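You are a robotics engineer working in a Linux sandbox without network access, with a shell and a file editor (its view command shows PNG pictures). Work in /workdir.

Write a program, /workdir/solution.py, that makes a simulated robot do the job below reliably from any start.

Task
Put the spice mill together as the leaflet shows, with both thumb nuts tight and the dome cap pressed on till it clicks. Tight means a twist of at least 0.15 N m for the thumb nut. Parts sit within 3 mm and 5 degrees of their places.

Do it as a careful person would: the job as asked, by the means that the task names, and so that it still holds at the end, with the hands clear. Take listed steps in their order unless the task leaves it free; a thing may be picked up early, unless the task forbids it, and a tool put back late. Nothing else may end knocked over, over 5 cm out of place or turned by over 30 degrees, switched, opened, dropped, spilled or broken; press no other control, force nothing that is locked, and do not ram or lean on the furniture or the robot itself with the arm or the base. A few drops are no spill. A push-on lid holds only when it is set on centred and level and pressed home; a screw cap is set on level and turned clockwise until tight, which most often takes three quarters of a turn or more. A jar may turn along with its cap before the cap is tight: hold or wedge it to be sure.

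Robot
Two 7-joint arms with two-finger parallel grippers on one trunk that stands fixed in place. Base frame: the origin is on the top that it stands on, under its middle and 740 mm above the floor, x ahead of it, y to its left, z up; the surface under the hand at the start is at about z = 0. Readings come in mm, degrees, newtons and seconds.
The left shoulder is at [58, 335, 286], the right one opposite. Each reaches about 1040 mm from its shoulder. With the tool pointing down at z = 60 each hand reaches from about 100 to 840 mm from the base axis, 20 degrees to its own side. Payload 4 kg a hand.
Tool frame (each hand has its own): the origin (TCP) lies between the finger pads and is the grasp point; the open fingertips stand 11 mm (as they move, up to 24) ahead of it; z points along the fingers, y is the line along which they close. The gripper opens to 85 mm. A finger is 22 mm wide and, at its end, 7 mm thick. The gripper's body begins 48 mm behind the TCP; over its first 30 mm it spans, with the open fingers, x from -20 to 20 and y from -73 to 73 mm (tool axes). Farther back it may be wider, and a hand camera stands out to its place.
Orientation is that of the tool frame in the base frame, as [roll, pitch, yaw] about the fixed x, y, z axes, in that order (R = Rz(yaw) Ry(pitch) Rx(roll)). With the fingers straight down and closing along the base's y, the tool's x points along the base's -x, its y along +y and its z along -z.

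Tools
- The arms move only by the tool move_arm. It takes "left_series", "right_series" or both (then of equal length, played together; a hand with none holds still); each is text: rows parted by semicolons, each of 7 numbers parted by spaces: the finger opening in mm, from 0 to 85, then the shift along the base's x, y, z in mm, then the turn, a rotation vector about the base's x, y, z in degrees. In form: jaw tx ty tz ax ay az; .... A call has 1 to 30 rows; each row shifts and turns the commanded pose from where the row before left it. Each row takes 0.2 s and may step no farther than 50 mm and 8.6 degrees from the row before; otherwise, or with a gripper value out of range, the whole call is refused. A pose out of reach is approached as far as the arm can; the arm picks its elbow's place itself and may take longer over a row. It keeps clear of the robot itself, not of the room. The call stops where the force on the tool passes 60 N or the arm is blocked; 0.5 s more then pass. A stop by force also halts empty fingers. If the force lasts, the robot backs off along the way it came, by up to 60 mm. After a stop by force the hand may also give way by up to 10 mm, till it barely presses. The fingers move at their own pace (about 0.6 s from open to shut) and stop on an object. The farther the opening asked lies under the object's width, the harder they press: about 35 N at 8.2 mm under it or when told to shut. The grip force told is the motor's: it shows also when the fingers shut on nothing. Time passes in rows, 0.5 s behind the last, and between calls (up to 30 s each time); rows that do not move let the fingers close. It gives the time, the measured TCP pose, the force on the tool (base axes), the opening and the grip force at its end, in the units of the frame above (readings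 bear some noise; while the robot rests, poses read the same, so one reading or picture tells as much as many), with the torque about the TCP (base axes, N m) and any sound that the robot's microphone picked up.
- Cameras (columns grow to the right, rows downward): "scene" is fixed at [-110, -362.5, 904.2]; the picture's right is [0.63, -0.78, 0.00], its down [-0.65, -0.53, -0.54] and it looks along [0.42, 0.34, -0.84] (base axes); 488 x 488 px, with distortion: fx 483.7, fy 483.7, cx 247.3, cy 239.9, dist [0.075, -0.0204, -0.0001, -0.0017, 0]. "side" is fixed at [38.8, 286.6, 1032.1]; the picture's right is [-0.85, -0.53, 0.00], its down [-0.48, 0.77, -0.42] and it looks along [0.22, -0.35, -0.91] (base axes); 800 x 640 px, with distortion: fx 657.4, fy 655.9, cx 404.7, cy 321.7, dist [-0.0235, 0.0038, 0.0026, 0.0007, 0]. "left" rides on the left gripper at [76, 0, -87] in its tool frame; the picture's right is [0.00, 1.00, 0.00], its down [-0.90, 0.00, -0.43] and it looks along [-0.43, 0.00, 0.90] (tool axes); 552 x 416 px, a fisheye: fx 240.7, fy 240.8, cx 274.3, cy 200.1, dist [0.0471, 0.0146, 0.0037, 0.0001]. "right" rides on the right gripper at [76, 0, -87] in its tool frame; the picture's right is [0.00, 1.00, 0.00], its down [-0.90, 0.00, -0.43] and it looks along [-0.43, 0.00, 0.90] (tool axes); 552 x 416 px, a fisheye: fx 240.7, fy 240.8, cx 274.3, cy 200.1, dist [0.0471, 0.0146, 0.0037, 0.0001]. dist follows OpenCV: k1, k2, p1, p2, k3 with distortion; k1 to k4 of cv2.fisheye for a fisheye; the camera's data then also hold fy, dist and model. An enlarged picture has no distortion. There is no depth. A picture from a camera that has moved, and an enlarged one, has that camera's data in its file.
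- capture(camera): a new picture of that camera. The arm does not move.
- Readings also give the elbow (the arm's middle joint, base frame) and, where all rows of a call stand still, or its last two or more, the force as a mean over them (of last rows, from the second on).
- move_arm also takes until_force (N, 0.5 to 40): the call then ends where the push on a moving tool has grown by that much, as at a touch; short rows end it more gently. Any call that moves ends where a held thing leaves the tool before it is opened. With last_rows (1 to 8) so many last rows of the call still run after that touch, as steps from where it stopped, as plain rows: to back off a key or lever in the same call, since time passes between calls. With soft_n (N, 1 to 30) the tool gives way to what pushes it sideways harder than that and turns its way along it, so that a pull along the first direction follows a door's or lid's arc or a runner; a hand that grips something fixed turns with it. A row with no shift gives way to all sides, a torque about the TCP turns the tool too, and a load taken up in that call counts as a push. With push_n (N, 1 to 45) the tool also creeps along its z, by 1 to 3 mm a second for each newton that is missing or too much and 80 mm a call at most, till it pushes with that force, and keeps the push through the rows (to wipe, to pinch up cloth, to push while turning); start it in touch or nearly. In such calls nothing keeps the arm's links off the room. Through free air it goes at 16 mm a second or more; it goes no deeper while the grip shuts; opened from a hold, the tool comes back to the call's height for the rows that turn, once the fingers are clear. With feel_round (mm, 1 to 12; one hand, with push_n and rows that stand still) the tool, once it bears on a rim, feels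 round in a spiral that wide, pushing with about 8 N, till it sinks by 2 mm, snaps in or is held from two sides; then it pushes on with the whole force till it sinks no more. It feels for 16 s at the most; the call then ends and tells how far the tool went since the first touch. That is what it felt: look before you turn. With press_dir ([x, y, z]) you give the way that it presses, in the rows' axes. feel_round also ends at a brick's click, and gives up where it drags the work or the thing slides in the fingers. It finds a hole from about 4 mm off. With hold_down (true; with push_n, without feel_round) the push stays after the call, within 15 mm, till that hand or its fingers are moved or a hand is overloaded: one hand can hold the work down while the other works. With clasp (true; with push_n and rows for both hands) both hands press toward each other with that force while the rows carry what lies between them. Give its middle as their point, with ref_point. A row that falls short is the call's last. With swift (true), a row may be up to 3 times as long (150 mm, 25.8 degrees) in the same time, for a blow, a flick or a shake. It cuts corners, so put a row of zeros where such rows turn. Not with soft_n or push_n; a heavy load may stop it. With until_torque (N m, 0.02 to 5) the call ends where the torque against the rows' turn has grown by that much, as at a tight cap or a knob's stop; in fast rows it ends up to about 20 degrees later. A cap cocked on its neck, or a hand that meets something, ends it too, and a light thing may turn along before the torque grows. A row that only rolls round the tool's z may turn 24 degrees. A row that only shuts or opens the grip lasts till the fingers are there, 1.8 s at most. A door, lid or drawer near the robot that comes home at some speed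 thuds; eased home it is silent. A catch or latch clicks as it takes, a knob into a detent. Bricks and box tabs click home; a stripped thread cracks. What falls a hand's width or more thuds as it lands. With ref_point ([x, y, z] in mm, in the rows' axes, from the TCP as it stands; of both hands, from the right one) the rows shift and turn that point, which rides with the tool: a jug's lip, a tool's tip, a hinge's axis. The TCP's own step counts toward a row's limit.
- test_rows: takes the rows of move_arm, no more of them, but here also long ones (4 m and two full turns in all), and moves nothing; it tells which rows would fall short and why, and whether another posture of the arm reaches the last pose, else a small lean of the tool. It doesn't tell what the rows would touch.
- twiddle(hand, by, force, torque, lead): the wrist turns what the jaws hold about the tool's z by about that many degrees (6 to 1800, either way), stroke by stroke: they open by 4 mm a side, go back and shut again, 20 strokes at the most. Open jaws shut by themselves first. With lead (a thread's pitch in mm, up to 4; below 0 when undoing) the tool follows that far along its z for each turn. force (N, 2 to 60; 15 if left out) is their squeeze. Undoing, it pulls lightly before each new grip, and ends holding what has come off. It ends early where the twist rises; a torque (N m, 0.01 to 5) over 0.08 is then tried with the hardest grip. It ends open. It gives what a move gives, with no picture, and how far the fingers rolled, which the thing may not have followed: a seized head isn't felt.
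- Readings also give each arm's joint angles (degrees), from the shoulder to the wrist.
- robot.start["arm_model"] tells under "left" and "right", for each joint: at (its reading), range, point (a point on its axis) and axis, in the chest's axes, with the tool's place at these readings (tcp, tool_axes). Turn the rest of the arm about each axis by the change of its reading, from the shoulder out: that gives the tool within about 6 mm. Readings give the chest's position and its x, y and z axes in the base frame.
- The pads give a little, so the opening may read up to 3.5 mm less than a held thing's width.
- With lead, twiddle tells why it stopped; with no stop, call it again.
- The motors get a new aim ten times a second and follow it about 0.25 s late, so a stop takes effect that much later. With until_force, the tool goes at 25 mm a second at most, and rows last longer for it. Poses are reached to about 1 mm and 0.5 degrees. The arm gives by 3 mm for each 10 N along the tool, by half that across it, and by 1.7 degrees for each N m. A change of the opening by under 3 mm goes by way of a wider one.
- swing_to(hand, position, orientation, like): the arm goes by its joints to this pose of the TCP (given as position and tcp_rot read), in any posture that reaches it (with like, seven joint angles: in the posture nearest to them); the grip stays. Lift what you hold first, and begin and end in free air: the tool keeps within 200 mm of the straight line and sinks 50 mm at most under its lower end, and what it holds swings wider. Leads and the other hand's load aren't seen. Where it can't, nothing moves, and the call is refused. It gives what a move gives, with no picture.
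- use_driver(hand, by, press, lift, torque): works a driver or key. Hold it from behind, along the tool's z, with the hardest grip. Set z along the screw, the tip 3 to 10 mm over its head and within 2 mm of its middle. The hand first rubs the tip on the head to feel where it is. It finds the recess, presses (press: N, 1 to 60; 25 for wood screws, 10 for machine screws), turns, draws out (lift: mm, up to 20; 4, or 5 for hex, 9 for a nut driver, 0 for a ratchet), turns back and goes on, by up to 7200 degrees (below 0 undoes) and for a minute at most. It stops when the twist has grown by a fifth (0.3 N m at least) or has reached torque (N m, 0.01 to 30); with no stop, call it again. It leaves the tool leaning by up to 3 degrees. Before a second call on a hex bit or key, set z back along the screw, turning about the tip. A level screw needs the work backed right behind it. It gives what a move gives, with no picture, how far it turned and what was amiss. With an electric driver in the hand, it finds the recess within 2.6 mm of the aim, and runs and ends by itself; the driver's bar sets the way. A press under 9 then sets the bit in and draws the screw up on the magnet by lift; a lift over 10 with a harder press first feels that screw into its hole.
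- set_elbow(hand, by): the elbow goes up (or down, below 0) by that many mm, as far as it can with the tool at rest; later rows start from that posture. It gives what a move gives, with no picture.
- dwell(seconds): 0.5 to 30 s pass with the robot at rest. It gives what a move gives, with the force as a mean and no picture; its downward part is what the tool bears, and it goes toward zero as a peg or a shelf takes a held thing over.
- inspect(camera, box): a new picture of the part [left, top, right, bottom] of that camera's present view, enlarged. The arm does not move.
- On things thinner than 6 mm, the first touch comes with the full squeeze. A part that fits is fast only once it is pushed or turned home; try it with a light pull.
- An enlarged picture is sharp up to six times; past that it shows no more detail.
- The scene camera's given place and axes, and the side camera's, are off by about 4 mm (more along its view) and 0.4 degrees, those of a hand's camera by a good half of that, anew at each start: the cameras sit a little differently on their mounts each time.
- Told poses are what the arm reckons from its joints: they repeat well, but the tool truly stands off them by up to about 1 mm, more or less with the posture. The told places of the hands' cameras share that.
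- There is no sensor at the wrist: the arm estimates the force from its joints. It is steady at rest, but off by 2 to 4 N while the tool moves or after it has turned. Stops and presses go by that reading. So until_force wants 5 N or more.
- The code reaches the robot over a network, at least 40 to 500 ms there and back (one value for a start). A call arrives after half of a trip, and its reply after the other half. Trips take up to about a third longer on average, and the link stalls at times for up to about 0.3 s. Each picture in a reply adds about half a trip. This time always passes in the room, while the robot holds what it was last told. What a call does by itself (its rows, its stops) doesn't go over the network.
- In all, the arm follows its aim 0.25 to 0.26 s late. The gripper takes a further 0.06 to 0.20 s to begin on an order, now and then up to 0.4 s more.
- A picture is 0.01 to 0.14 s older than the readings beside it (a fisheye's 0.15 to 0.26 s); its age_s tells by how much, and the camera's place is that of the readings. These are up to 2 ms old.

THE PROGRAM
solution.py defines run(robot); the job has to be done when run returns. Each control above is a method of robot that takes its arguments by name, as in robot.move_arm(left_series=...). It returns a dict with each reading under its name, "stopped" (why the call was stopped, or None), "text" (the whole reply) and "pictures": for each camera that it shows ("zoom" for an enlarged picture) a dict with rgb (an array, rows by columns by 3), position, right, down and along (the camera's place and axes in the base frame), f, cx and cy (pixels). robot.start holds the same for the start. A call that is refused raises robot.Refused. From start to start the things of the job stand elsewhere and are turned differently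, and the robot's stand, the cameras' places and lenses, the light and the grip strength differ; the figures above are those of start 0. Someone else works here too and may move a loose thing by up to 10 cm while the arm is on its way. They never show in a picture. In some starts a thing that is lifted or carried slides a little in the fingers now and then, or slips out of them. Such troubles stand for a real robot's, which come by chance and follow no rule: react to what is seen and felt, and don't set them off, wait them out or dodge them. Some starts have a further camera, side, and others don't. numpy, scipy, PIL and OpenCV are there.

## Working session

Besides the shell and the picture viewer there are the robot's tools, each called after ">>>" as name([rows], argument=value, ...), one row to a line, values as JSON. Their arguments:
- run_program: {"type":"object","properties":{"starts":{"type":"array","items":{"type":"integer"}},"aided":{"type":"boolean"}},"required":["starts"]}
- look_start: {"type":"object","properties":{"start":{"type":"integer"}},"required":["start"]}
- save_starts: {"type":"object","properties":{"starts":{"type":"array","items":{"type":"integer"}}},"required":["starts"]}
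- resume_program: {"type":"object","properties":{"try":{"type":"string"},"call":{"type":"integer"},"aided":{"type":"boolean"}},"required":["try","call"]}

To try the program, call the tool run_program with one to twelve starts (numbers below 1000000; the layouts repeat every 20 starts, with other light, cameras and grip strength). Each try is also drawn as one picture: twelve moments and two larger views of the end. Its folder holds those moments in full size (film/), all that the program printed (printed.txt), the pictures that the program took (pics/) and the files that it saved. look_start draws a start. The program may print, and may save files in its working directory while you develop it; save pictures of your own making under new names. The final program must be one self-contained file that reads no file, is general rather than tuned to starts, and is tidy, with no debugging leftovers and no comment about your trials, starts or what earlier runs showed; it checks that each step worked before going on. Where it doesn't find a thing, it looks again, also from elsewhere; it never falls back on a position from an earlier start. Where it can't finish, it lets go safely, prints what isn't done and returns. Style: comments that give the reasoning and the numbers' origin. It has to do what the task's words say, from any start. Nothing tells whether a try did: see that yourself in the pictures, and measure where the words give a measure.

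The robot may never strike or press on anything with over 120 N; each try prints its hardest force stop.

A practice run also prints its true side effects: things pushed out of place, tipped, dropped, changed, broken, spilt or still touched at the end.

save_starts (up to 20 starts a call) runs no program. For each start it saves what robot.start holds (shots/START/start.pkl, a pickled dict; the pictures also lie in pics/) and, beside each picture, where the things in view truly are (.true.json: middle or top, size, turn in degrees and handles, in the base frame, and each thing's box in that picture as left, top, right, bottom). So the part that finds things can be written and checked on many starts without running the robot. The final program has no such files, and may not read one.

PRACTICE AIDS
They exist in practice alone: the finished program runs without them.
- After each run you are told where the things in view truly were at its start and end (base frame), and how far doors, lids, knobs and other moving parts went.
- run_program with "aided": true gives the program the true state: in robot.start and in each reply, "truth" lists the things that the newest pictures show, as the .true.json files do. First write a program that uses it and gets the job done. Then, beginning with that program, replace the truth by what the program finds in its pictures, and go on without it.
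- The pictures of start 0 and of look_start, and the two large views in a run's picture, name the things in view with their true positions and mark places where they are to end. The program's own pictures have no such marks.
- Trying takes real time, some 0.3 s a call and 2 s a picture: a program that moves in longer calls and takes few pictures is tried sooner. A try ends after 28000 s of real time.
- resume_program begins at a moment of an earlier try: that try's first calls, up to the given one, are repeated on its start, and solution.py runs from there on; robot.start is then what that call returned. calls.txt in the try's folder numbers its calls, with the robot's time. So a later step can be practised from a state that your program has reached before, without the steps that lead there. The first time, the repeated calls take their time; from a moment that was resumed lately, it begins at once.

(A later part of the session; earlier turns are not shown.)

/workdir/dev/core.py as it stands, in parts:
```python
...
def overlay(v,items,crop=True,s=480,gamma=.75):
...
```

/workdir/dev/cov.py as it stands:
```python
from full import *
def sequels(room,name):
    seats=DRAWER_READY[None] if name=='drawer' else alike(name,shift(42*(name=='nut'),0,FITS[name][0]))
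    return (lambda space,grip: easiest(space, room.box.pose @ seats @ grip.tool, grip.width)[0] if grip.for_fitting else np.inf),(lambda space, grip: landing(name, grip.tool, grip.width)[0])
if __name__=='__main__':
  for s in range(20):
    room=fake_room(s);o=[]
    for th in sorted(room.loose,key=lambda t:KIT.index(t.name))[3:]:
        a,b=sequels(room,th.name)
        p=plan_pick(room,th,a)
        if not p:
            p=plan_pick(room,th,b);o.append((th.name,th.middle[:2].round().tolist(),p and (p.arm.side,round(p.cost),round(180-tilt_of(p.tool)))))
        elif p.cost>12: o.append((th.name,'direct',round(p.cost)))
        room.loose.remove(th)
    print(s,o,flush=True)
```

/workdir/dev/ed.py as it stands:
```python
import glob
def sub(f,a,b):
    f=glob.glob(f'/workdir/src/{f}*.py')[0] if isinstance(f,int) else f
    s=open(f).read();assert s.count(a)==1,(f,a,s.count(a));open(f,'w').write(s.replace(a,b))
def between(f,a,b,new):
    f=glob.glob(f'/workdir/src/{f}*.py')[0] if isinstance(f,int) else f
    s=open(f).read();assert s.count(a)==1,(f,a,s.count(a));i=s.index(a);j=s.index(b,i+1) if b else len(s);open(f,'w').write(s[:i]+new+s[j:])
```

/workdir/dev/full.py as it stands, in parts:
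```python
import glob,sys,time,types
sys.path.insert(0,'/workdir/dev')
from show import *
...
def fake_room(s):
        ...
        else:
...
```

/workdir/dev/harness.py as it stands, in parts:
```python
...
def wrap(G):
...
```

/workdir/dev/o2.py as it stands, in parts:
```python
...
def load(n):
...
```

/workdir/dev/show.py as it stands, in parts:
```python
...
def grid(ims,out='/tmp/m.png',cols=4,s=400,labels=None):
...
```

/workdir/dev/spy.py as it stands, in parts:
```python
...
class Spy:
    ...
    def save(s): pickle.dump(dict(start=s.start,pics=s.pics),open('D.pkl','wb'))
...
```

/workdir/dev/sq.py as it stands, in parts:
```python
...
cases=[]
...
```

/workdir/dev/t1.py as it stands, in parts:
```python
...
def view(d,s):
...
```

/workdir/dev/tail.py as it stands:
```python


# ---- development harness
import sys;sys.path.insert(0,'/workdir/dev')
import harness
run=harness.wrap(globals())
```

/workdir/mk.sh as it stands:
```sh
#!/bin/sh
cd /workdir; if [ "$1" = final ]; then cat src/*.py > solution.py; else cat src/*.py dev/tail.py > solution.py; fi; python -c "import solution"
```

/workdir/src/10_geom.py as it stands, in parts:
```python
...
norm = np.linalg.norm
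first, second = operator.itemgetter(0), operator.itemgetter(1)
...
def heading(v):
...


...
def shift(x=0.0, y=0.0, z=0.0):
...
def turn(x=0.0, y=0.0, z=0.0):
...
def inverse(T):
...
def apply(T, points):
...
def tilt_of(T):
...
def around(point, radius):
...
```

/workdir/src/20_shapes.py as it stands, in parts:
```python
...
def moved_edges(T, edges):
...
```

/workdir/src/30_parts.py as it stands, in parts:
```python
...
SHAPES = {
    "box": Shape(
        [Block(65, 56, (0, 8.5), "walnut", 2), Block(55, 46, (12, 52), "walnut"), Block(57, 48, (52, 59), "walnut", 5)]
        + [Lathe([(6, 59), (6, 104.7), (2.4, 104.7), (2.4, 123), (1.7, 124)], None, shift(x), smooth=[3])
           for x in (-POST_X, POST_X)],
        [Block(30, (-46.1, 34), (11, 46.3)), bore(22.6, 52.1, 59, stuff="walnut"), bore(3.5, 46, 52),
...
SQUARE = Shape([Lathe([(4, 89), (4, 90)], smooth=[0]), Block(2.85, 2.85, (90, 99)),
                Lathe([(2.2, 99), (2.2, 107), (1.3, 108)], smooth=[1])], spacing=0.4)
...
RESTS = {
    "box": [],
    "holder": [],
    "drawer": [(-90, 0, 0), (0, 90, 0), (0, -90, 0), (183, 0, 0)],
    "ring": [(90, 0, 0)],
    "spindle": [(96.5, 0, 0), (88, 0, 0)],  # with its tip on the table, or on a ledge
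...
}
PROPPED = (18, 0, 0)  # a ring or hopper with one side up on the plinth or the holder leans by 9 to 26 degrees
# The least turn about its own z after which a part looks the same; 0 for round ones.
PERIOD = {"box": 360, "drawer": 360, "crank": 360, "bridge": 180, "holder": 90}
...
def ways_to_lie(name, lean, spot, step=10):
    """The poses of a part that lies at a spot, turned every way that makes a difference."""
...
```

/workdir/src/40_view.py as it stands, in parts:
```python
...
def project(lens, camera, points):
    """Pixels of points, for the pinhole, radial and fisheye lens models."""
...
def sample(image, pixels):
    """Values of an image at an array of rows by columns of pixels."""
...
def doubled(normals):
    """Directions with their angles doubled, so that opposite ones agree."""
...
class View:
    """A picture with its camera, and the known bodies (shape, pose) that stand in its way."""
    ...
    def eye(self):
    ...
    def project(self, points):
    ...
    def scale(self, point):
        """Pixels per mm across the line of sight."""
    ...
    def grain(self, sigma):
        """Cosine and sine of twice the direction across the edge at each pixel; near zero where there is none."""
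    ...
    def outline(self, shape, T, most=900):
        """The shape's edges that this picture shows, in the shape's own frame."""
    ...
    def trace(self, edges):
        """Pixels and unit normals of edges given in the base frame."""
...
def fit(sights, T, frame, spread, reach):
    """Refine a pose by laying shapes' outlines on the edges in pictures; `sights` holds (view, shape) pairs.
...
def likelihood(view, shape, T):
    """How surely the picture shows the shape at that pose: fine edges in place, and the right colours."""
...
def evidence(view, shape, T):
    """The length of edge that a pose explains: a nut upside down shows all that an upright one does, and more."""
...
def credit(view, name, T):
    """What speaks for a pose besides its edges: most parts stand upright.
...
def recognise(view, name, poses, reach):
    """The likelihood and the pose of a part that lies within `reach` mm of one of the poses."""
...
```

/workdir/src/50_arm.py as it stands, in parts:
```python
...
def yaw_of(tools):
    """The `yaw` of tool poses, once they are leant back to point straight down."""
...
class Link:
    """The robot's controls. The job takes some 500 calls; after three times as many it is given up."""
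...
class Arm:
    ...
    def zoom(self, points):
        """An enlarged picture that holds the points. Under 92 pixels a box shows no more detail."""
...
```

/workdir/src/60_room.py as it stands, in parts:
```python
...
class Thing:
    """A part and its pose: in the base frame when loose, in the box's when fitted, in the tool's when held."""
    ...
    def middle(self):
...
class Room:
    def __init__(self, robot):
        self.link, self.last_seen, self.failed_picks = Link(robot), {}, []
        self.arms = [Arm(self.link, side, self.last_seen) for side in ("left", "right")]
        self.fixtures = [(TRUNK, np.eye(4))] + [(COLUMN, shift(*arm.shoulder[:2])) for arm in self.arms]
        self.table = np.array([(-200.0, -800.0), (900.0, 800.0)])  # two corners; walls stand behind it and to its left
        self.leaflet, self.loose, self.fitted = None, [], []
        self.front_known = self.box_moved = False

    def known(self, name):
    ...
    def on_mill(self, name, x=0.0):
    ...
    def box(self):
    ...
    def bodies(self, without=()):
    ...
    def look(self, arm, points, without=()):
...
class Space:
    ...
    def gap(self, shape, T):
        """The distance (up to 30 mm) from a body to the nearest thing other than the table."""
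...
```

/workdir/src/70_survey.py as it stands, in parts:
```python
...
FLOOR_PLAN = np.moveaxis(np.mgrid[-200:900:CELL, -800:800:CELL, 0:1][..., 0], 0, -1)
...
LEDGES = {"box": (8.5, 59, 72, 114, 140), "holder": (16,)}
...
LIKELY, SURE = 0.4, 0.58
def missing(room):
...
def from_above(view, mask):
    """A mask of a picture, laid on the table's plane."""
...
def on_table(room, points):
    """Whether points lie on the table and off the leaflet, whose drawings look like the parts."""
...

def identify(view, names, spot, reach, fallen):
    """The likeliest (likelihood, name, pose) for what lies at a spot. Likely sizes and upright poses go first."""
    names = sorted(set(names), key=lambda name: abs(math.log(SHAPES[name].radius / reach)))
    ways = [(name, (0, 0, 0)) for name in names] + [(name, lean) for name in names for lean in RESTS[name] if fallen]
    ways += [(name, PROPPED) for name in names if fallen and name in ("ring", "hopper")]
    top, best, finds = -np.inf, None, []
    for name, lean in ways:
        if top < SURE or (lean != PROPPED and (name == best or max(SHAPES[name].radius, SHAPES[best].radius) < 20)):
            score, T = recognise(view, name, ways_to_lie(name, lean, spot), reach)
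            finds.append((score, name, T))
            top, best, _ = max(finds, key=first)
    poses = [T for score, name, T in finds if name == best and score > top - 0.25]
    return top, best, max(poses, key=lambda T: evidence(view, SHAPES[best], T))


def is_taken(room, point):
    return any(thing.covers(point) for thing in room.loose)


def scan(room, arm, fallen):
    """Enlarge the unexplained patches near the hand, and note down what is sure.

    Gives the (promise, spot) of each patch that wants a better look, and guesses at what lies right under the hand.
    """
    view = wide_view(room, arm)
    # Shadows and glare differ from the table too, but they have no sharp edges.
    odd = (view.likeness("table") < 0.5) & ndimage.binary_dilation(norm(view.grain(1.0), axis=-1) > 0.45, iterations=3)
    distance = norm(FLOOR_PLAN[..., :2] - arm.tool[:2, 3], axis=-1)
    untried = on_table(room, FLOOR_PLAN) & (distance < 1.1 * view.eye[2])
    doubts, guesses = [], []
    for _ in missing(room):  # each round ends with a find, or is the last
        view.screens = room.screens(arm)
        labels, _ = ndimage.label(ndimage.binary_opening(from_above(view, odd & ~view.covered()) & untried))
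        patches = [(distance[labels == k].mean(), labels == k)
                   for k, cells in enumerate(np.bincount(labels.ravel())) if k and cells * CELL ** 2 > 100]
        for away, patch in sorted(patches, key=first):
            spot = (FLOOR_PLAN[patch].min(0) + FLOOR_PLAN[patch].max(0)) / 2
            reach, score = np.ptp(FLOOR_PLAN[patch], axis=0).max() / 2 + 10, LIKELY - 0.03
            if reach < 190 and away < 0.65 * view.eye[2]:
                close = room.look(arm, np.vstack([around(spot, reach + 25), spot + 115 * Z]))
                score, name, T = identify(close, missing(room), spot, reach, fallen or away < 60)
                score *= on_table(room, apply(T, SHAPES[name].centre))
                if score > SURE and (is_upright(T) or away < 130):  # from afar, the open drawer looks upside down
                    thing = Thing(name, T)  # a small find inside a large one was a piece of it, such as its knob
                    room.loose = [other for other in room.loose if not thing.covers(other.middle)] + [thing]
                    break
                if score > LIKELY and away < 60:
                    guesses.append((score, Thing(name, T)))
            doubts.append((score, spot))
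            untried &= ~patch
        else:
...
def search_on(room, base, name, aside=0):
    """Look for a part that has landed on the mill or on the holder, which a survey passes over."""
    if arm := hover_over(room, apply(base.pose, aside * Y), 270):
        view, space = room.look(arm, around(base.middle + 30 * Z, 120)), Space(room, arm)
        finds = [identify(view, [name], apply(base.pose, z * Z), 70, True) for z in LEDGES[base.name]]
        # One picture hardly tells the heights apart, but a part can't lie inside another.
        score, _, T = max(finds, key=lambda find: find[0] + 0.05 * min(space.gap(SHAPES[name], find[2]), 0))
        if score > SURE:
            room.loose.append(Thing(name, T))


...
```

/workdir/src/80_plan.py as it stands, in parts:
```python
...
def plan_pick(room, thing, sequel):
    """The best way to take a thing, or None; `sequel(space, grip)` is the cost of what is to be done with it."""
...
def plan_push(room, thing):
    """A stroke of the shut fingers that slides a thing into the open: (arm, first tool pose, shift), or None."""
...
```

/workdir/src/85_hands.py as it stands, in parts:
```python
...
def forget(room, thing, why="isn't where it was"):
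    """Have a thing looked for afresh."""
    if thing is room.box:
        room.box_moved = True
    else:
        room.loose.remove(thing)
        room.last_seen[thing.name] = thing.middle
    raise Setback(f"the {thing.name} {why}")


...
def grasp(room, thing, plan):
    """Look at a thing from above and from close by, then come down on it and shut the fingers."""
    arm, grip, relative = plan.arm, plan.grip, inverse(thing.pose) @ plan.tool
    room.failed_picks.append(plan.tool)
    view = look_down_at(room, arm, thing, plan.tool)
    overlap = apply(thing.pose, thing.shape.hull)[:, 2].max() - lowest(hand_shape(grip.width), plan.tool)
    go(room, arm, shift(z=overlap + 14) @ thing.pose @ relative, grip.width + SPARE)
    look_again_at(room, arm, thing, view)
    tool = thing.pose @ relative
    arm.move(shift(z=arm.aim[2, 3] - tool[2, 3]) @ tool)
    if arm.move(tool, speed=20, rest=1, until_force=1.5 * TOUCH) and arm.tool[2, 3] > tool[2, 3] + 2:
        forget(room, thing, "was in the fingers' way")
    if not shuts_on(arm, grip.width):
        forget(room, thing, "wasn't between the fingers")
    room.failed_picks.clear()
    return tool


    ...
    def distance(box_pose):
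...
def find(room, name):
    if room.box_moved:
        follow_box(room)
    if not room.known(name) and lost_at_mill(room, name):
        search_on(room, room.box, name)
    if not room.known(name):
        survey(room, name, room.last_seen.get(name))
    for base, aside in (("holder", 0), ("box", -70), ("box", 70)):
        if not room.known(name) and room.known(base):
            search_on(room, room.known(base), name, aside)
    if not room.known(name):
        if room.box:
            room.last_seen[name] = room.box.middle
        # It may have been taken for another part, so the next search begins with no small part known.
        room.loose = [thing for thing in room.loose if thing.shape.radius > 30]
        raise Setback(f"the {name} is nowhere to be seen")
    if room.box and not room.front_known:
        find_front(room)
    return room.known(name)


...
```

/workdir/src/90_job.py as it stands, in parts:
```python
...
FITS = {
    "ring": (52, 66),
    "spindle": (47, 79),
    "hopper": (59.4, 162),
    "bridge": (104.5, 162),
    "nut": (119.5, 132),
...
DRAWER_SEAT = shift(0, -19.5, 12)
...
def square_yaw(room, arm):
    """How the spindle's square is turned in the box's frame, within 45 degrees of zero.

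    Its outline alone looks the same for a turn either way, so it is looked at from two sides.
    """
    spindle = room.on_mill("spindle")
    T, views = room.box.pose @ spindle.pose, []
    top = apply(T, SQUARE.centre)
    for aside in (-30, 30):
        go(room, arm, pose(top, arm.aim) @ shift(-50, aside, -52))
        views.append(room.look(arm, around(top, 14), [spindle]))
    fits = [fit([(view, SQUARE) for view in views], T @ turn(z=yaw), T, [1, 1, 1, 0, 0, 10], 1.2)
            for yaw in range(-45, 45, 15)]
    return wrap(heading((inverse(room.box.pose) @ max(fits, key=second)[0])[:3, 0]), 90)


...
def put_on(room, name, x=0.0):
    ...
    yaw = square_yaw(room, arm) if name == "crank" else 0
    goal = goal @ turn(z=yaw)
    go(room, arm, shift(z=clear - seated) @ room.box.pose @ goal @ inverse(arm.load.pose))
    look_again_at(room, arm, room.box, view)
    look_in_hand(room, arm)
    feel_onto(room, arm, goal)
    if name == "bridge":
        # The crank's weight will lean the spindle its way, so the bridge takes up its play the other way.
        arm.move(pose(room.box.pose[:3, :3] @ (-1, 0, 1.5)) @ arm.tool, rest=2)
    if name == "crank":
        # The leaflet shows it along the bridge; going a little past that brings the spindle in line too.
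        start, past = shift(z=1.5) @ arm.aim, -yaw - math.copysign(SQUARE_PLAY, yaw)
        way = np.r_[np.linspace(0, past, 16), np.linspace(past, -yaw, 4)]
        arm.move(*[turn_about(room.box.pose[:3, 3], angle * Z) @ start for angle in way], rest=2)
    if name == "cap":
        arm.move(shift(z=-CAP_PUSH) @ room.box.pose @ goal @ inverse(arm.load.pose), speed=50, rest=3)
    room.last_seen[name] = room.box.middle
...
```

```bash
cd /workdir/dev; python - <<'E'
from ed import *
sub(90,"""    fits = [fit([(view, SQUARE) for view in views], T @ turn(z=yaw), T, [1, 1, 1, 0, 0, 10], 1.2)
            for yaw in range(-45, 45, 15)]
    return wrap(heading((inverse(room.box.pose) @ max(fits, key=second)[0])[:3, 0]), 90)
""","""
    def match(view, yaw):
        pixels, normals = view.trace(moved_edges(T @ turn(z=yaw), view.outline(SQUARE, T @ turn(z=yaw), 160)))
        reach = 3 * view.scale(top)  # the spindle's top leans by up to 2 mm
        slides = np.mgrid[-reach:reach:1.5, -reach:reach:1.5].reshape(2, -1).T
        return (sample(view.grain(1.5), pixels + slides[:, None]) * doubled(normals)).sum(2).mean(1).max()

    return max(range(-45, 45, 3), key=lambda yaw: sum(match(view, yaw) for view in views))
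""")
sub(90,"""        views.append(room.look(arm, around(top, 14), [spindle]))
""","""        views.append(View(arm.zoom(around(top, 14)), arm.tool @ arm.mount))
""")
sub(90,"""    spindle = room.on_mill("spindle")
    T, views = room.box.pose @ spindle.pose, []
""","""    T, views = room.box.pose @ room.on_mill("spindle").pose, []
""")
sub(90,"(-1, 0, 1.5)","(-1.6, 0, 1.5)")
E
cat > t1718.py <<'E'
from rec import *
D='/workdir/runs/044_start1718/pics/'
def room1718():
    room=fake_room(18);room.box.pose=shift(377,104)@turn(z=-90)
    room.loose=[t for t in room.loose if t.name in('box','holder','crank','cap')]
    room.fitted=[Thing('drawer',DRAWER_SEAT)]+[Thing(n,shift(z=FITS[n][0])) for n in('ring','spindle','hopper','bridge')]+[Thing('nut',shift(x,0,114)) for x in(-42,42)]
    return room
def pic(n): return dict(json.load(open(D+n+'.json')),rgb=cv2.imread(D+n+'.png')[:,:,::-1])
def tone(side):
    f=sorted(glob.glob(D+f'*_{side}.png'))[1];v=View(pic(os.path.basename(f)[:-4]))
    under=(norm(FLOOR_PLAN[...,:2]-v.eye[:2],axis=-1)<120)&from_above(v,np.ones(v.rgb.shape[:2]))
    return np.median(sample(v.tone,v.project(FLOOR_PLAN))[under],0)
if __name__=='__main__':
  room=room1718();print([(t.name,t.middle) for t in room.loose]);print([os.path.basename(f) for f in sorted(glob.glob(D+'*t.png'))][-32:],tone('left'),tone('right'))
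  ims=[];lab=[]
  for n in('377','380','388'):
    v=View(pic(n+'_zoom'),None,[],tone('left'))
    room.box.pose=shift(377,104)@turn(z=-90);room.box.pose=fit([(v,room.box.shape)],room.box.pose,room.box.pose,[5,5,0,0,0,1],4)[0]
    v.screens=room.bodies()
    for a in(0,18,30,45,60,75,90):
        s,T=recognise(v,'collar',ways_to_lie('collar',(a,0,0),np.array([450,78,0.])),22);print(n,a,round(s,2),round(tilt_of(T)),Thing('collar',T).middle.round(1),round(evidence(v,SHAPES['collar'],T),1),round(credit(v,'collar',T),2))
        if a in(45,60,75,90): ims.append(overlay(v,[(SHAPES['collar'],T)],crop=True));lab.append(f'{n} {a} {s:.2f}')
  grid(ims,s=360,labels=lab,cols=4)
  for n in('383','401','404'):
    v=View(pic(n+'_zoom'),None,room.bodies(),tone('left'));sp=np.array([217,-73,0.])
    print(n,identify(v,['collar'],sp,55,True)[:2],identify(v,['crank'],sp,55,False)[:2])
E
timeout 300 python t1718.py; grep -n "def grid" -A8 show.py | head -20
cd /workdir/runs/044_start1811/pics;python - <<'E'
from PIL import Image
W=Image.new('RGB',(1600,800))
for k,f in enumerate((452,454,456,461,563,565,567,575)):
    W.paste(Image.open(f'{f}_zoom.png').convert('RGB').resize((400,400)),(k%4*400,k//4*400))
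W.save('/tmp/m.png')
E
```

```text
[('box', array([377., 104.,  62.])), ('crank', array([170.  ,  -2.  ,  18.95])), ('cap', array([457.  ,   1.  ,   8.45])), ('holder', array([390.  , 300.  ,   8.05]))]
['000_left.png', '000_right.png', '018_left.png', '021_left.png', '023_right.png', '026_right.png', '031_left.png', '043_left.png', '053_right.png', '379_left.png', '382_left.png', '385_left.png', '387_left.png', '400_left.png', '403_left.png', '406_left.png', '420_right.png', '423_right.png', '436_left.png', '439_left.png', '442_left.png', '453_left.png', '456_left.png', '459_left.png', '473_right.png', '476_right.png', '489_left.png', '492_left.png', '495_left.png', '511_right.png', '515_right.png'] [ 4.51  0.15 -0.22] [ 4.89  0.19 -0.23]
377 0 0.4 0 [446.8  83.4  11.1] 4.1 0.1
377 18 0.41 20 [448.4  81.5  12.7] 4.0 0.08
377 30 0.41 30 [448.1  79.7  13.8] 4.4 0.08
377 45 0.56 52 [443.4  80.2  13.4] 11.7 0.07
377 60 0.56 55 [443.6  80.3  12.5] 11.5 0.07
377 75 0.36 73 [444.   80.7  10.9] 5.9 0.07
377 90 0.32 91 [447.7  83.7   9. ] 1.9 0.08
380 0 0.28 0 [446.2  84.8  11.1] 1.5 0.1
380 18 0.28 20 [448.4  81.3  13.3] 1.4 0.08
380 30 0.29 31 [449.6  78.7  13.8] 3.0 0.08
380 45 0.54 53 [443.8  80.9  12.9] 16.0 0.06
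380 60 0.53 55 [443.8  81.   12.1] 16.2 0.06
380 75 0.34 77 [448.1  82.3  11.3] 4.7 0.07
380 90 0.28 87 [443.1  85.8   9.1] 2.1 0.04
388 0 0.26 0 [446.3  83.9  11.1] 0.6 0.1
388 18 0.31 20 [449.3  78.3  13.5] 2.4 0.08
388 30 0.31 29 [449.9  77.4  14.2] 2.7 0.09
388 45 0.55 54 [444.1  79.8  12.2] 17.7 0.05
388 60 0.55 55 [444.   79.9  11.7] 17.7 0.05
388 75 0.4 76 [448.5  79.1  11.4] 4.4 0.08
388 90 0.25 86 [445.7  80.9   8.8] 2.9 0.06
383 (np.float64(0.43626884038937647), 'collar') (np.float64(0.8634200823825933), 'crank')
401 (np.float64(0.4715220686430564), 'collar') (np.float64(0.8572880261504332), 'crank')
404 (np.float64(0.4575295706419806), 'collar') (np.float64(0.8434936025439291), 'crank')
3:def grid(ims,out='/tmp/m.png',cols=4,s=400,labels=None):
4-    o=[]
5-    for i,im in enumerate(ims):
6-        k=s/max(im.shape[:2]);a=cv2.resize(im,None,fx=k,fy=k,interpolation=cv2.INTER_AREA if k<1 else cv2.INTER_CUBIC)
7-        if a.ndim==2:a=np.dstack([a]*3)
8-        a=np.ascontiguousarray(a[:s,:s])
9-        if labels is not None: cv2.putText(a,str(labels[i]),(5,16),0,.5,(255,0,0),1)
10-        o.append(a)
11-    h=max(a.shape[0] for a in o);w=max(a.shape[1] for a in o)
```

View /tmp/m.png

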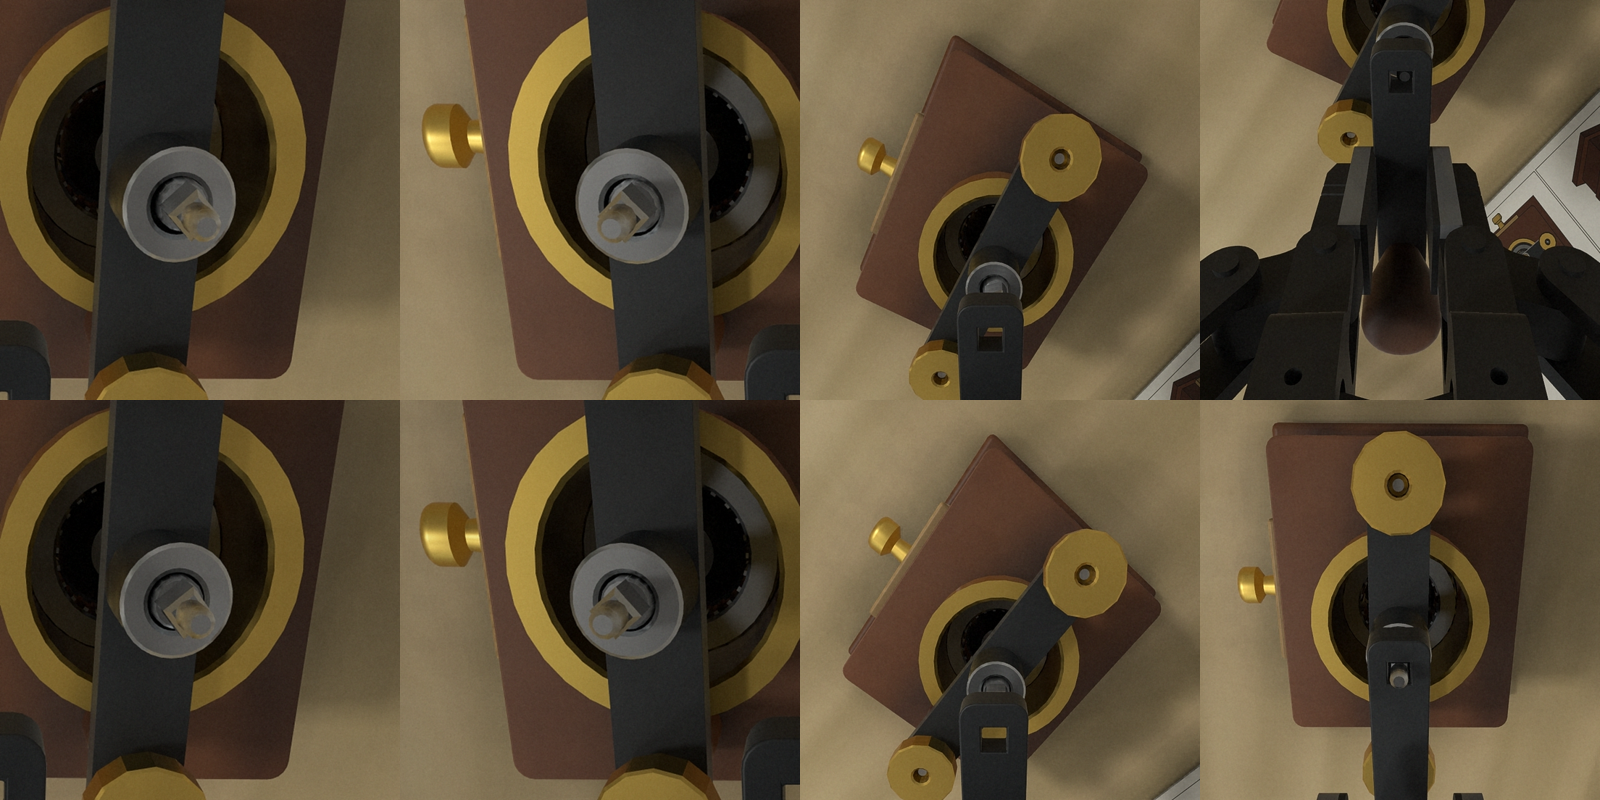

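```bash
cd /workdir/dev; python - <<'E'
from ed import *
sub(30,"""PROPPED = (18, 0, 0)  # a ring or hopper with one side up on the plinth or the holder leans by 9 to 26 degrees
""","""# Tilts of round parts that lean on something, such as the 8.5 mm plinth. A fit makes up for 10 degrees either way.
PROPPED = {"ring": [18], "hopper": [18], "nut": [20, 65, 150], "collar": [30, 50, 70], "cap": [30, 50, 70]}
""")
between(70,"def identify(","def is_taken(",'''def identify(view, names, spot, reach, fallen):
    """The likeliest (likelihood, name, pose) for what lies at a spot. Likely sizes and upright poses go first."""
    names = sorted(set(names), key=lambda name: abs(math.log(SHAPES[name].radius / reach)))
    ways = [(name, (0, 0, 0)) for name in names] + [(name, lean) for name in names for lean in RESTS[name] if fallen]
    top, best, finds = -np.inf, None, []
    for name, lean in ways:
        if top < SURE or name == best or max(SHAPES[name].radius, SHAPES[best].radius) < 20:
            score, T = recognise(view, name, ways_to_lie(name, lean, spot), reach)
            finds.append((score, name, T))
            top, best, _ = max(finds, key=first)
    for name in names if fallen and top < SURE else []:
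        for tilt in PROPPED.get(name, []):
            score, T = recognise(view, name, ways_to_lie(name, (tilt, 0, 0), spot), reach)
            if any(body.distance(apply(inverse(U) @ T, SHAPES[name].cloud)).min() < 3 for body, U in view.screens):
                finds.append((score, name, T))
    top, best, _ = max(finds, key=first)
    poses = [T for score, name, T in finds if name == best and score > top - 0.25]
    return top, best, max(poses, key=lambda T: evidence(view, SHAPES[best], T))


def was_moved_to(room, view, spot, reach, least):
    """Whether a part known from nearby shows at the spot with more than that likelihood. If so, it is noted there."""
    near = [thing for thing in room.loose
            if thing.name not in ["box", *missing(room)] and norm(thing.middle - spot) < 100 + reach]
    if near:
        score, name, T = identify(view, [thing.name for thing in near], spot, reach, False)
        if score > least:
            next(thing for thing in near if thing.name == name).pose = T
            return True
    return False


def is_credible(room, name, T):
    """A find has to lie on the table, and not where the hand has gone for it in vain twice."""
    middle = Thing(name, T).middle
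    return on_table(room, middle) and sum(norm(middle - spot) < 10 for spot in room.misses) < 2


''')
sub(70,"""                score *= on_table(room, apply(T, SHAPES[name].centre))
""","""                is_another = fallen and was_moved_to(room, close, spot, reach, max(score, SURE))
                score *= is_credible(room, name, T) and not is_another
""")
sub(70,"""        score, _, T = max(finds, key=lambda find: find[0] + 0.05 * min(space.gap(SHAPES[name], find[2]), 0))
""","""        score, T = max(((score * is_credible(room, name, T), T) for score, _, T in finds),
                       key=lambda find: find[0] + 0.05 * min(space.gap(SHAPES[name], find[1]), 0))
""")
sub(60,"self.link, self.last_seen, self.failed_picks = Link(robot), {}, []","self.link, self.last_seen, self.failed_picks, self.misses = Link(robot), {}, [], []")
sub(85,"""        room.last_seen[thing.name] = thing.middle
""","""        room.last_seen[thing.name] = thing.middle
        room.misses.append(thing.middle)
""")
sub(85,"""    room.failed_picks.clear()
    return tool
""","""    room.failed_picks, room.misses = [], []
    return tool
""")
sub(85,"""        room.loose = [thing for thing in room.loose if thing.shape.radius > 30]
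""","""        room.loose, room.misses = [thing for thing in room.loose if thing.shape.radius > 30], []
""")
E
grep -n "def is_taken" -B6 -A3 ../src/70_survey.py
cat > t1718b.py <<'E'
from t1718 import *
from cov import sequels
room=room1718();room.table[0]=(-100,-600)
for n in('383','401'):
    room.known('crank').pose=shift(203,7)@turn(z=-165)
    v=View(pic(n+'_zoom'),None,room.bodies(),tone('left'));sp=np.array([217,-73,0.]);t=time.time()
    s=identify(v,['collar'],sp,55,True);t1=time.time();print(n,s[:2],was_moved_to(room,v,sp,55,max(s[0],SURE)),room.known('crank').middle,t1-t,time.time()-t1)
for n in('377','380','388'):
    v=View(pic(n+'_zoom'),None,[],tone('left'))
    room.box.pose=shift(377,104)@turn(z=-90);room.box.pose=fit([(v,room.box.shape)],room.box.pose,room.box.pose,[5,5,0,0,0,1],4)[0]
    v.screens=room.bodies();t=time.time()
    if n=='377':
        for z in LEDGES['box']:
            s,_,T=identify(v,['collar'],apply(room.box.pose,z*Z),70,True);print(' ledge',z,round(s,2),round(tilt_of(T)),Thing('collar',T).middle.round(),time.time()-t)
    sp=np.array([450,78,0.]);s,_,T=identify(v,['collar'],sp,22,True);print(n,s,tilt_of(T),Thing('collar',T).middle,is_credible(room,'collar',T),was_moved_to(room,v,sp,22,SURE),time.time()-t)
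th=Thing('collar',T);room.loose.append(th)
a,b=sequels(room,'collar')
for q in(a,b):
    t=time.time();p=plan_pick(room,th,q);print(p and (p.cost,p.arm.side,180-tilt_of(p.tool),yaw_of(p.tool),p.grip.cost,p.grip.width),time.time()-t)
t=time.time();p=plan_push(room,th);print(p and p[2],time.time()-t)
E
timeout 300 python t1718b.py
```

```text
100-def is_credible(room, name, T):
101-    """A find has to lie on the table, and not where the hand has gone for it in vain twice."""
102-    middle = Thing(name, T).middle
103-    return on_table(room, middle) and sum(norm(middle - spot) < 10 for spot in room.misses) < 2
104-
105-
106:def is_taken(room, point):
107-    return any(thing.covers(point) for thing in room.loose)
108-
109-
383 (np.float64(0.43626884038937647), 'collar') True [217.2  -59.87  19.05] 1.2881181240081787 0.2560770511627197
401 (np.float64(0.4715220686430564), 'collar') True [217.78 -58.84  19.05] 1.2169017791748047 0.2308657169342041
 ledge 8.5 0.1 0 [351.  90.  20.] 1.526498556137085
 ledge 59 0.27 53 [381. 106.  72.] 3.521972179412842
 ledge 72 0.21 72 [369. 100.  84.] 5.355693578720093
 ledge 114 0.5 94 [380.  87. 124.] 7.470353364944458
 ledge 140 0.33 93 [387.  86. 149.] 9.278486490249634
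377 0.5675201574995836 53.22718267679429 [443.45  80.24  13.21] True False 10.237824201583862
380 0.5390500163635614 53.77591953070858 [443.82  80.94  12.7 ] True False 1.0343856811523438
388 0.547261762986691 54.36401340653416 [444.04  79.86  12.11] True False 1.0230414867401123
None 0.14766454696655273
(np.float64(83.43113166831965), 'left', 29.039128983476303, np.float64(-141.16591591456935), np.int64(3), 18) 6.386133432388306
None 24.150347471237183
```

```bash
cd /workdir/runs/044_start1104/pics; python - <<'E'
import glob, json, numpy as np
from PIL import Image, ImageDraw
fs=sorted(glob.glob('*_zoom.png'))[17:52]
W=Image.new('RGB',(1610,1150))
for k,f in enumerate(fs):
    im=Image.open(f).convert('RGB').resize((230,230)); j=json.load(open(f[:-3]+'json')); ImageDraw.Draw(im).text((2,2),f[:3]+' '+str(j['position']),fill=(255,255,0)); W.paste(im,(k%7*230,k//7*230))
W.save('/tmp/m.png')
E
```

```text
(no output)
```

View /tmp/m.png

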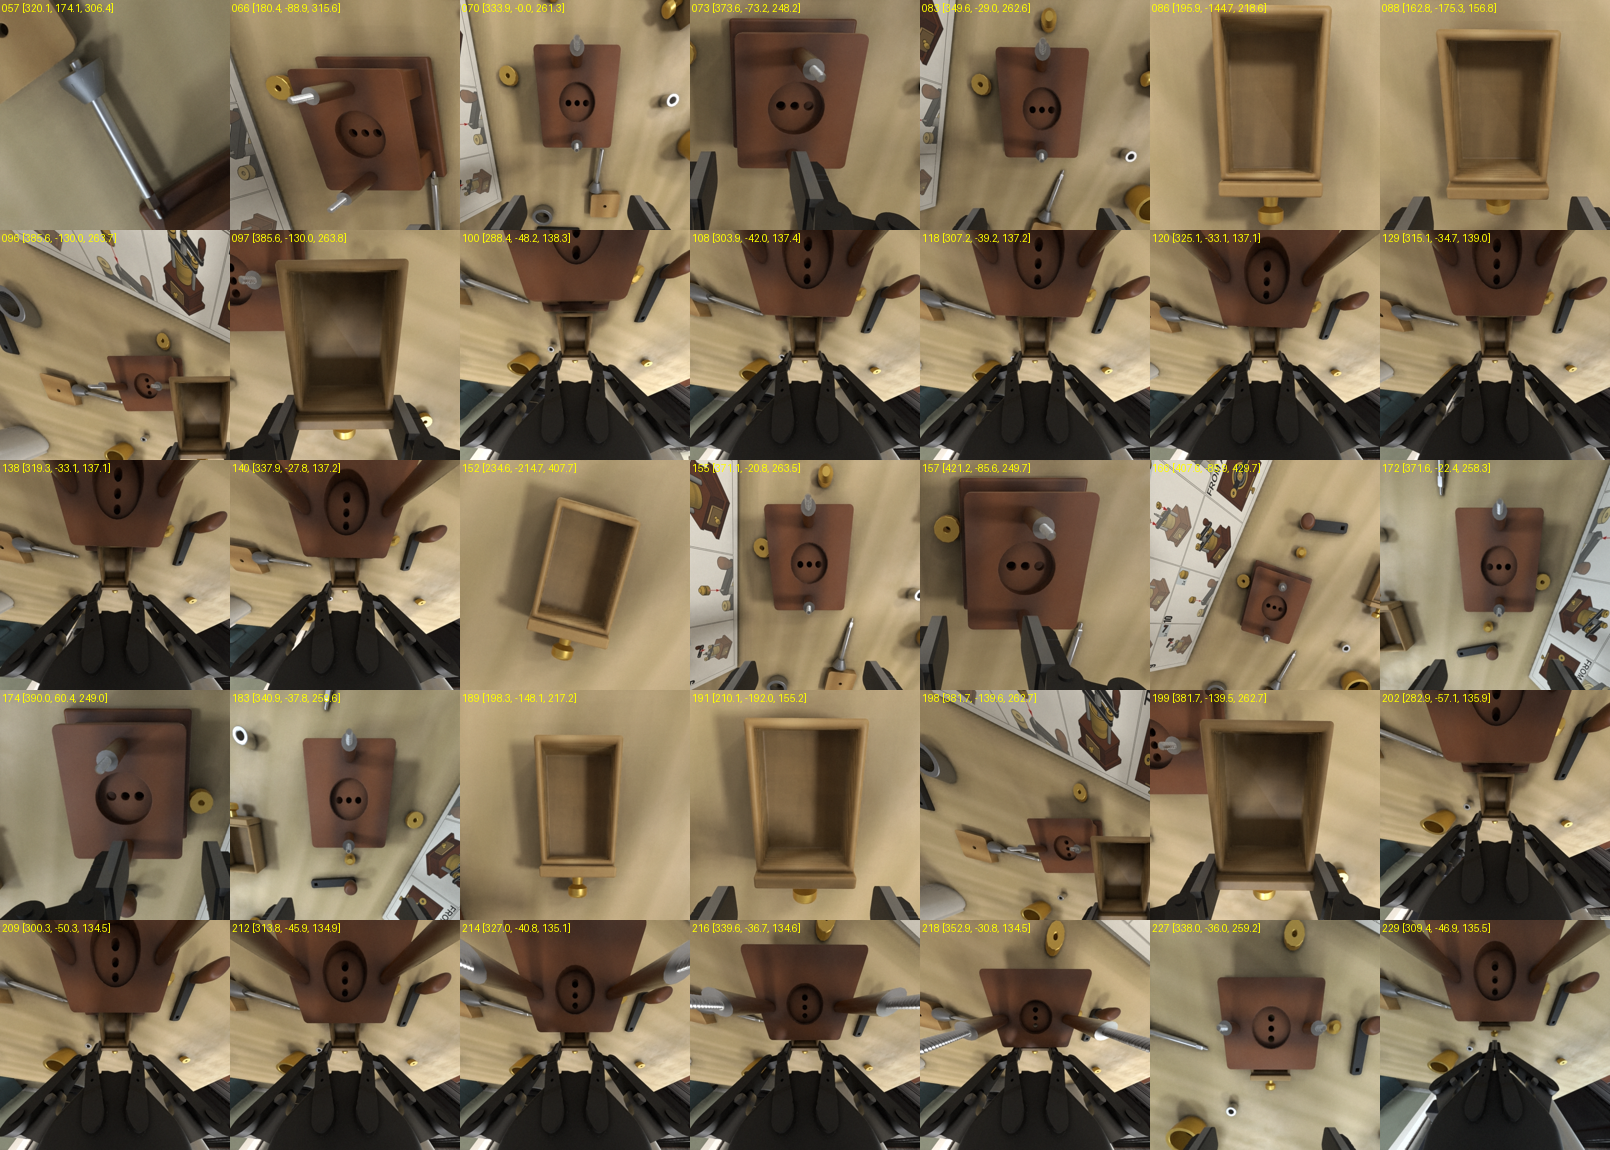

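```bash
cd /workdir; ./mk.sh final; awk 'length>120' solution.py; cp solution.py dev/final_045.py; diff dev/final_044.py solution.py; grep -n "SQUARE\b" solution.py
```

```text
342c342,343
< PROPPED = (18, 0, 0)  # a ring or hopper with one side up on the plinth or the holder leans by 9 to 26 degrees
---
> # Tilts of round parts that lean on something, such as the 8.5 mm plinth. A fit makes up for 10 degrees either way.
> PROPPED = {"ring": [18], "hopper": [18], "nut": [20, 65, 150], "collar": [30, 50, 70], "cap": [30, 50, 70]}
887c888
<         self.link, self.last_seen, self.failed_picks = Link(robot), {}, []
---
>         self.link, self.last_seen, self.failed_picks, self.misses = Link(robot), {}, [], []
1152d1152
<     ways += [(name, PROPPED) for name in names if fallen and name in ("ring", "hopper")]
1155c1155
<         if top < SURE or (lean != PROPPED and (name == best or max(SHAPES[name].radius, SHAPES[best].radius) < 20)):
---
>         if top < SURE or name == best or max(SHAPES[name].radius, SHAPES[best].radius) < 20:
1158a1159,1164
>     for name in names if fallen and top < SURE else []:
>         for tilt in PROPPED.get(name, []):
>             score, T = recognise(view, name, ways_to_lie(name, (tilt, 0, 0), spot), reach)
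>             if any(body.distance(apply(inverse(U) @ T, SHAPES[name].cloud)).min() < 3 for body, U in view.screens):
>                 finds.append((score, name, T))
>     top, best, _ = max(finds, key=first)
1162a1169,1186
> def was_moved_to(room, view, spot, reach, least):
>     """Whether a part known from nearby shows at the spot with more than that likelihood. If so, it is noted there."""
>     near = [thing for thing in room.loose
>             if thing.name not in ["box", *missing(room)] and norm(thing.middle - spot) < 100 + reach]
>     if near:
>         score, name, T = identify(view, [thing.name for thing in near], spot, reach, False)
>         if score > least:
>             next(thing for thing in near if thing.name == name).pose = T
>             return True
>     return False
> 
> 
> def is_credible(room, name, T):
>     """A find has to lie on the table, and not where the hand has gone for it in vain twice."""
>     middle = Thing(name, T).middle
>     return on_table(room, middle) and sum(norm(middle - spot) < 10 for spot in room.misses) < 2
> 
> 
1189c1213,1214
<                 score *= on_table(room, apply(T, SHAPES[name].centre))
---
>                 is_another = fallen and was_moved_to(room, close, spot, reach, max(score, SURE))
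>                 score *= is_credible(room, name, T) and not is_another
1240c1265,1266
<         score, _, T = max(finds, key=lambda find: find[0] + 0.05 * min(space.gap(SHAPES[name], find[2]), 0))
---
>         score, T = max(((score * is_credible(room, name, T), T) for score, _, T in finds),
>                        key=lambda find: find[0] + 0.05 * min(space.gap(SHAPES[name], find[1]), 0))
1466a1493
>         room.misses.append(thing.middle)
1552c1579
<     room.failed_picks.clear()
---
>     room.failed_picks, room.misses = [], []
1654c1681
<         room.loose = [thing for thing in room.loose if thing.shape.radius > 30]
---
>         room.loose, room.misses = [thing for thing in room.loose if thing.shape.radius > 30], []
1741,1742c1768
<     spindle = room.on_mill("spindle")
<     T, views = room.box.pose @ spindle.pose, []
---
>     T, views = room.box.pose @ room.on_mill("spindle").pose, []
1746,1749c1772,1780
<         views.append(room.look(arm, around(top, 14), [spindle]))
<     fits = [fit([(view, SQUARE) for view in views], T @ turn(z=yaw), T, [1, 1, 1, 0, 0, 10], 1.2)
<             for yaw in range(-45, 45, 15)]
<     return wrap(heading((inverse(room.box.pose) @ max(fits, key=second)[0])[:3, 0]), 90)
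---
>         views.append(View(arm.zoom(around(top, 14)), arm.tool @ arm.mount))
> 
>     def match(view, yaw):
>         pixels, normals = view.trace(moved_edges(T @ turn(z=yaw), view.outline(SQUARE, T @ turn(z=yaw), 160)))
>         reach = 3 * view.scale(top)  # the spindle's top leans by up to 2 mm
>         slides = np.mgrid[-reach:reach:1.5, -reach:reach:1.5].reshape(2, -1).T
>         return (sample(view.grain(1.5), pixels + slides[:, None]) * doubled(normals)).sum(2).mean(1).max()
> 
>     return max(range(-45, 45, 3), key=lambda yaw: sum(match(view, yaw) for view in views))
1802c1833
<         arm.move(pose(room.box.pose[:3, :3] @ (-1, 0, 1.5)) @ arm.tool, rest=2)
---
>         arm.move(pose(room.box.pose[:3, :3] @ (-1.6, 0, 1.5)) @ arm.tool, rest=2)
325:SQUARE = Shape([Lathe([(4, 89), (4, 90)], smooth=[0]), Block(2.85, 2.85, (90, 99)),
1769:    top = apply(T, SQUARE.centre)
1775:        pixels, normals = view.trace(moved_edges(T @ turn(z=yaw), view.outline(SQUARE, T @ turn(z=yaw), 160)))
```

```bash
cd /workdir/dev; cat > t5.py <<'E'
import sq, full, types
from rec import *
full.go=lambda *a:None
for run,n,vs,T,reach,tr,old in sq.cases[4:26:4]:
    it=iter(vs);full.View=lambda *a:(lambda v:(setattr(v,'screens',[]),v)[1])(next(it))
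    room=types.SimpleNamespace(box=types.SimpleNamespace(pose=T),on_mill=lambda n:types.SimpleNamespace(pose=np.eye(4)))
    arm=types.SimpleNamespace(aim=np.eye(4),tool=np.eye(4),mount=np.eye(4),zoom=lambda p:None)
    print(run,tr,full.square_yaw(room,arm))
E
timeout 200 python t5.py
```

```text
032_start1 27 27
033_start5 -27 -30
034_start10 19 21
039_start13 25 24
043_start15 13 15
043_start404 24 24
```

```bash
cd /workdir; cmp solution.py dev/final_045.py && echo same; tail -3 solution.py
```

```text
same

def run(robot):
    do_steps(Room(robot), STEPS)
```

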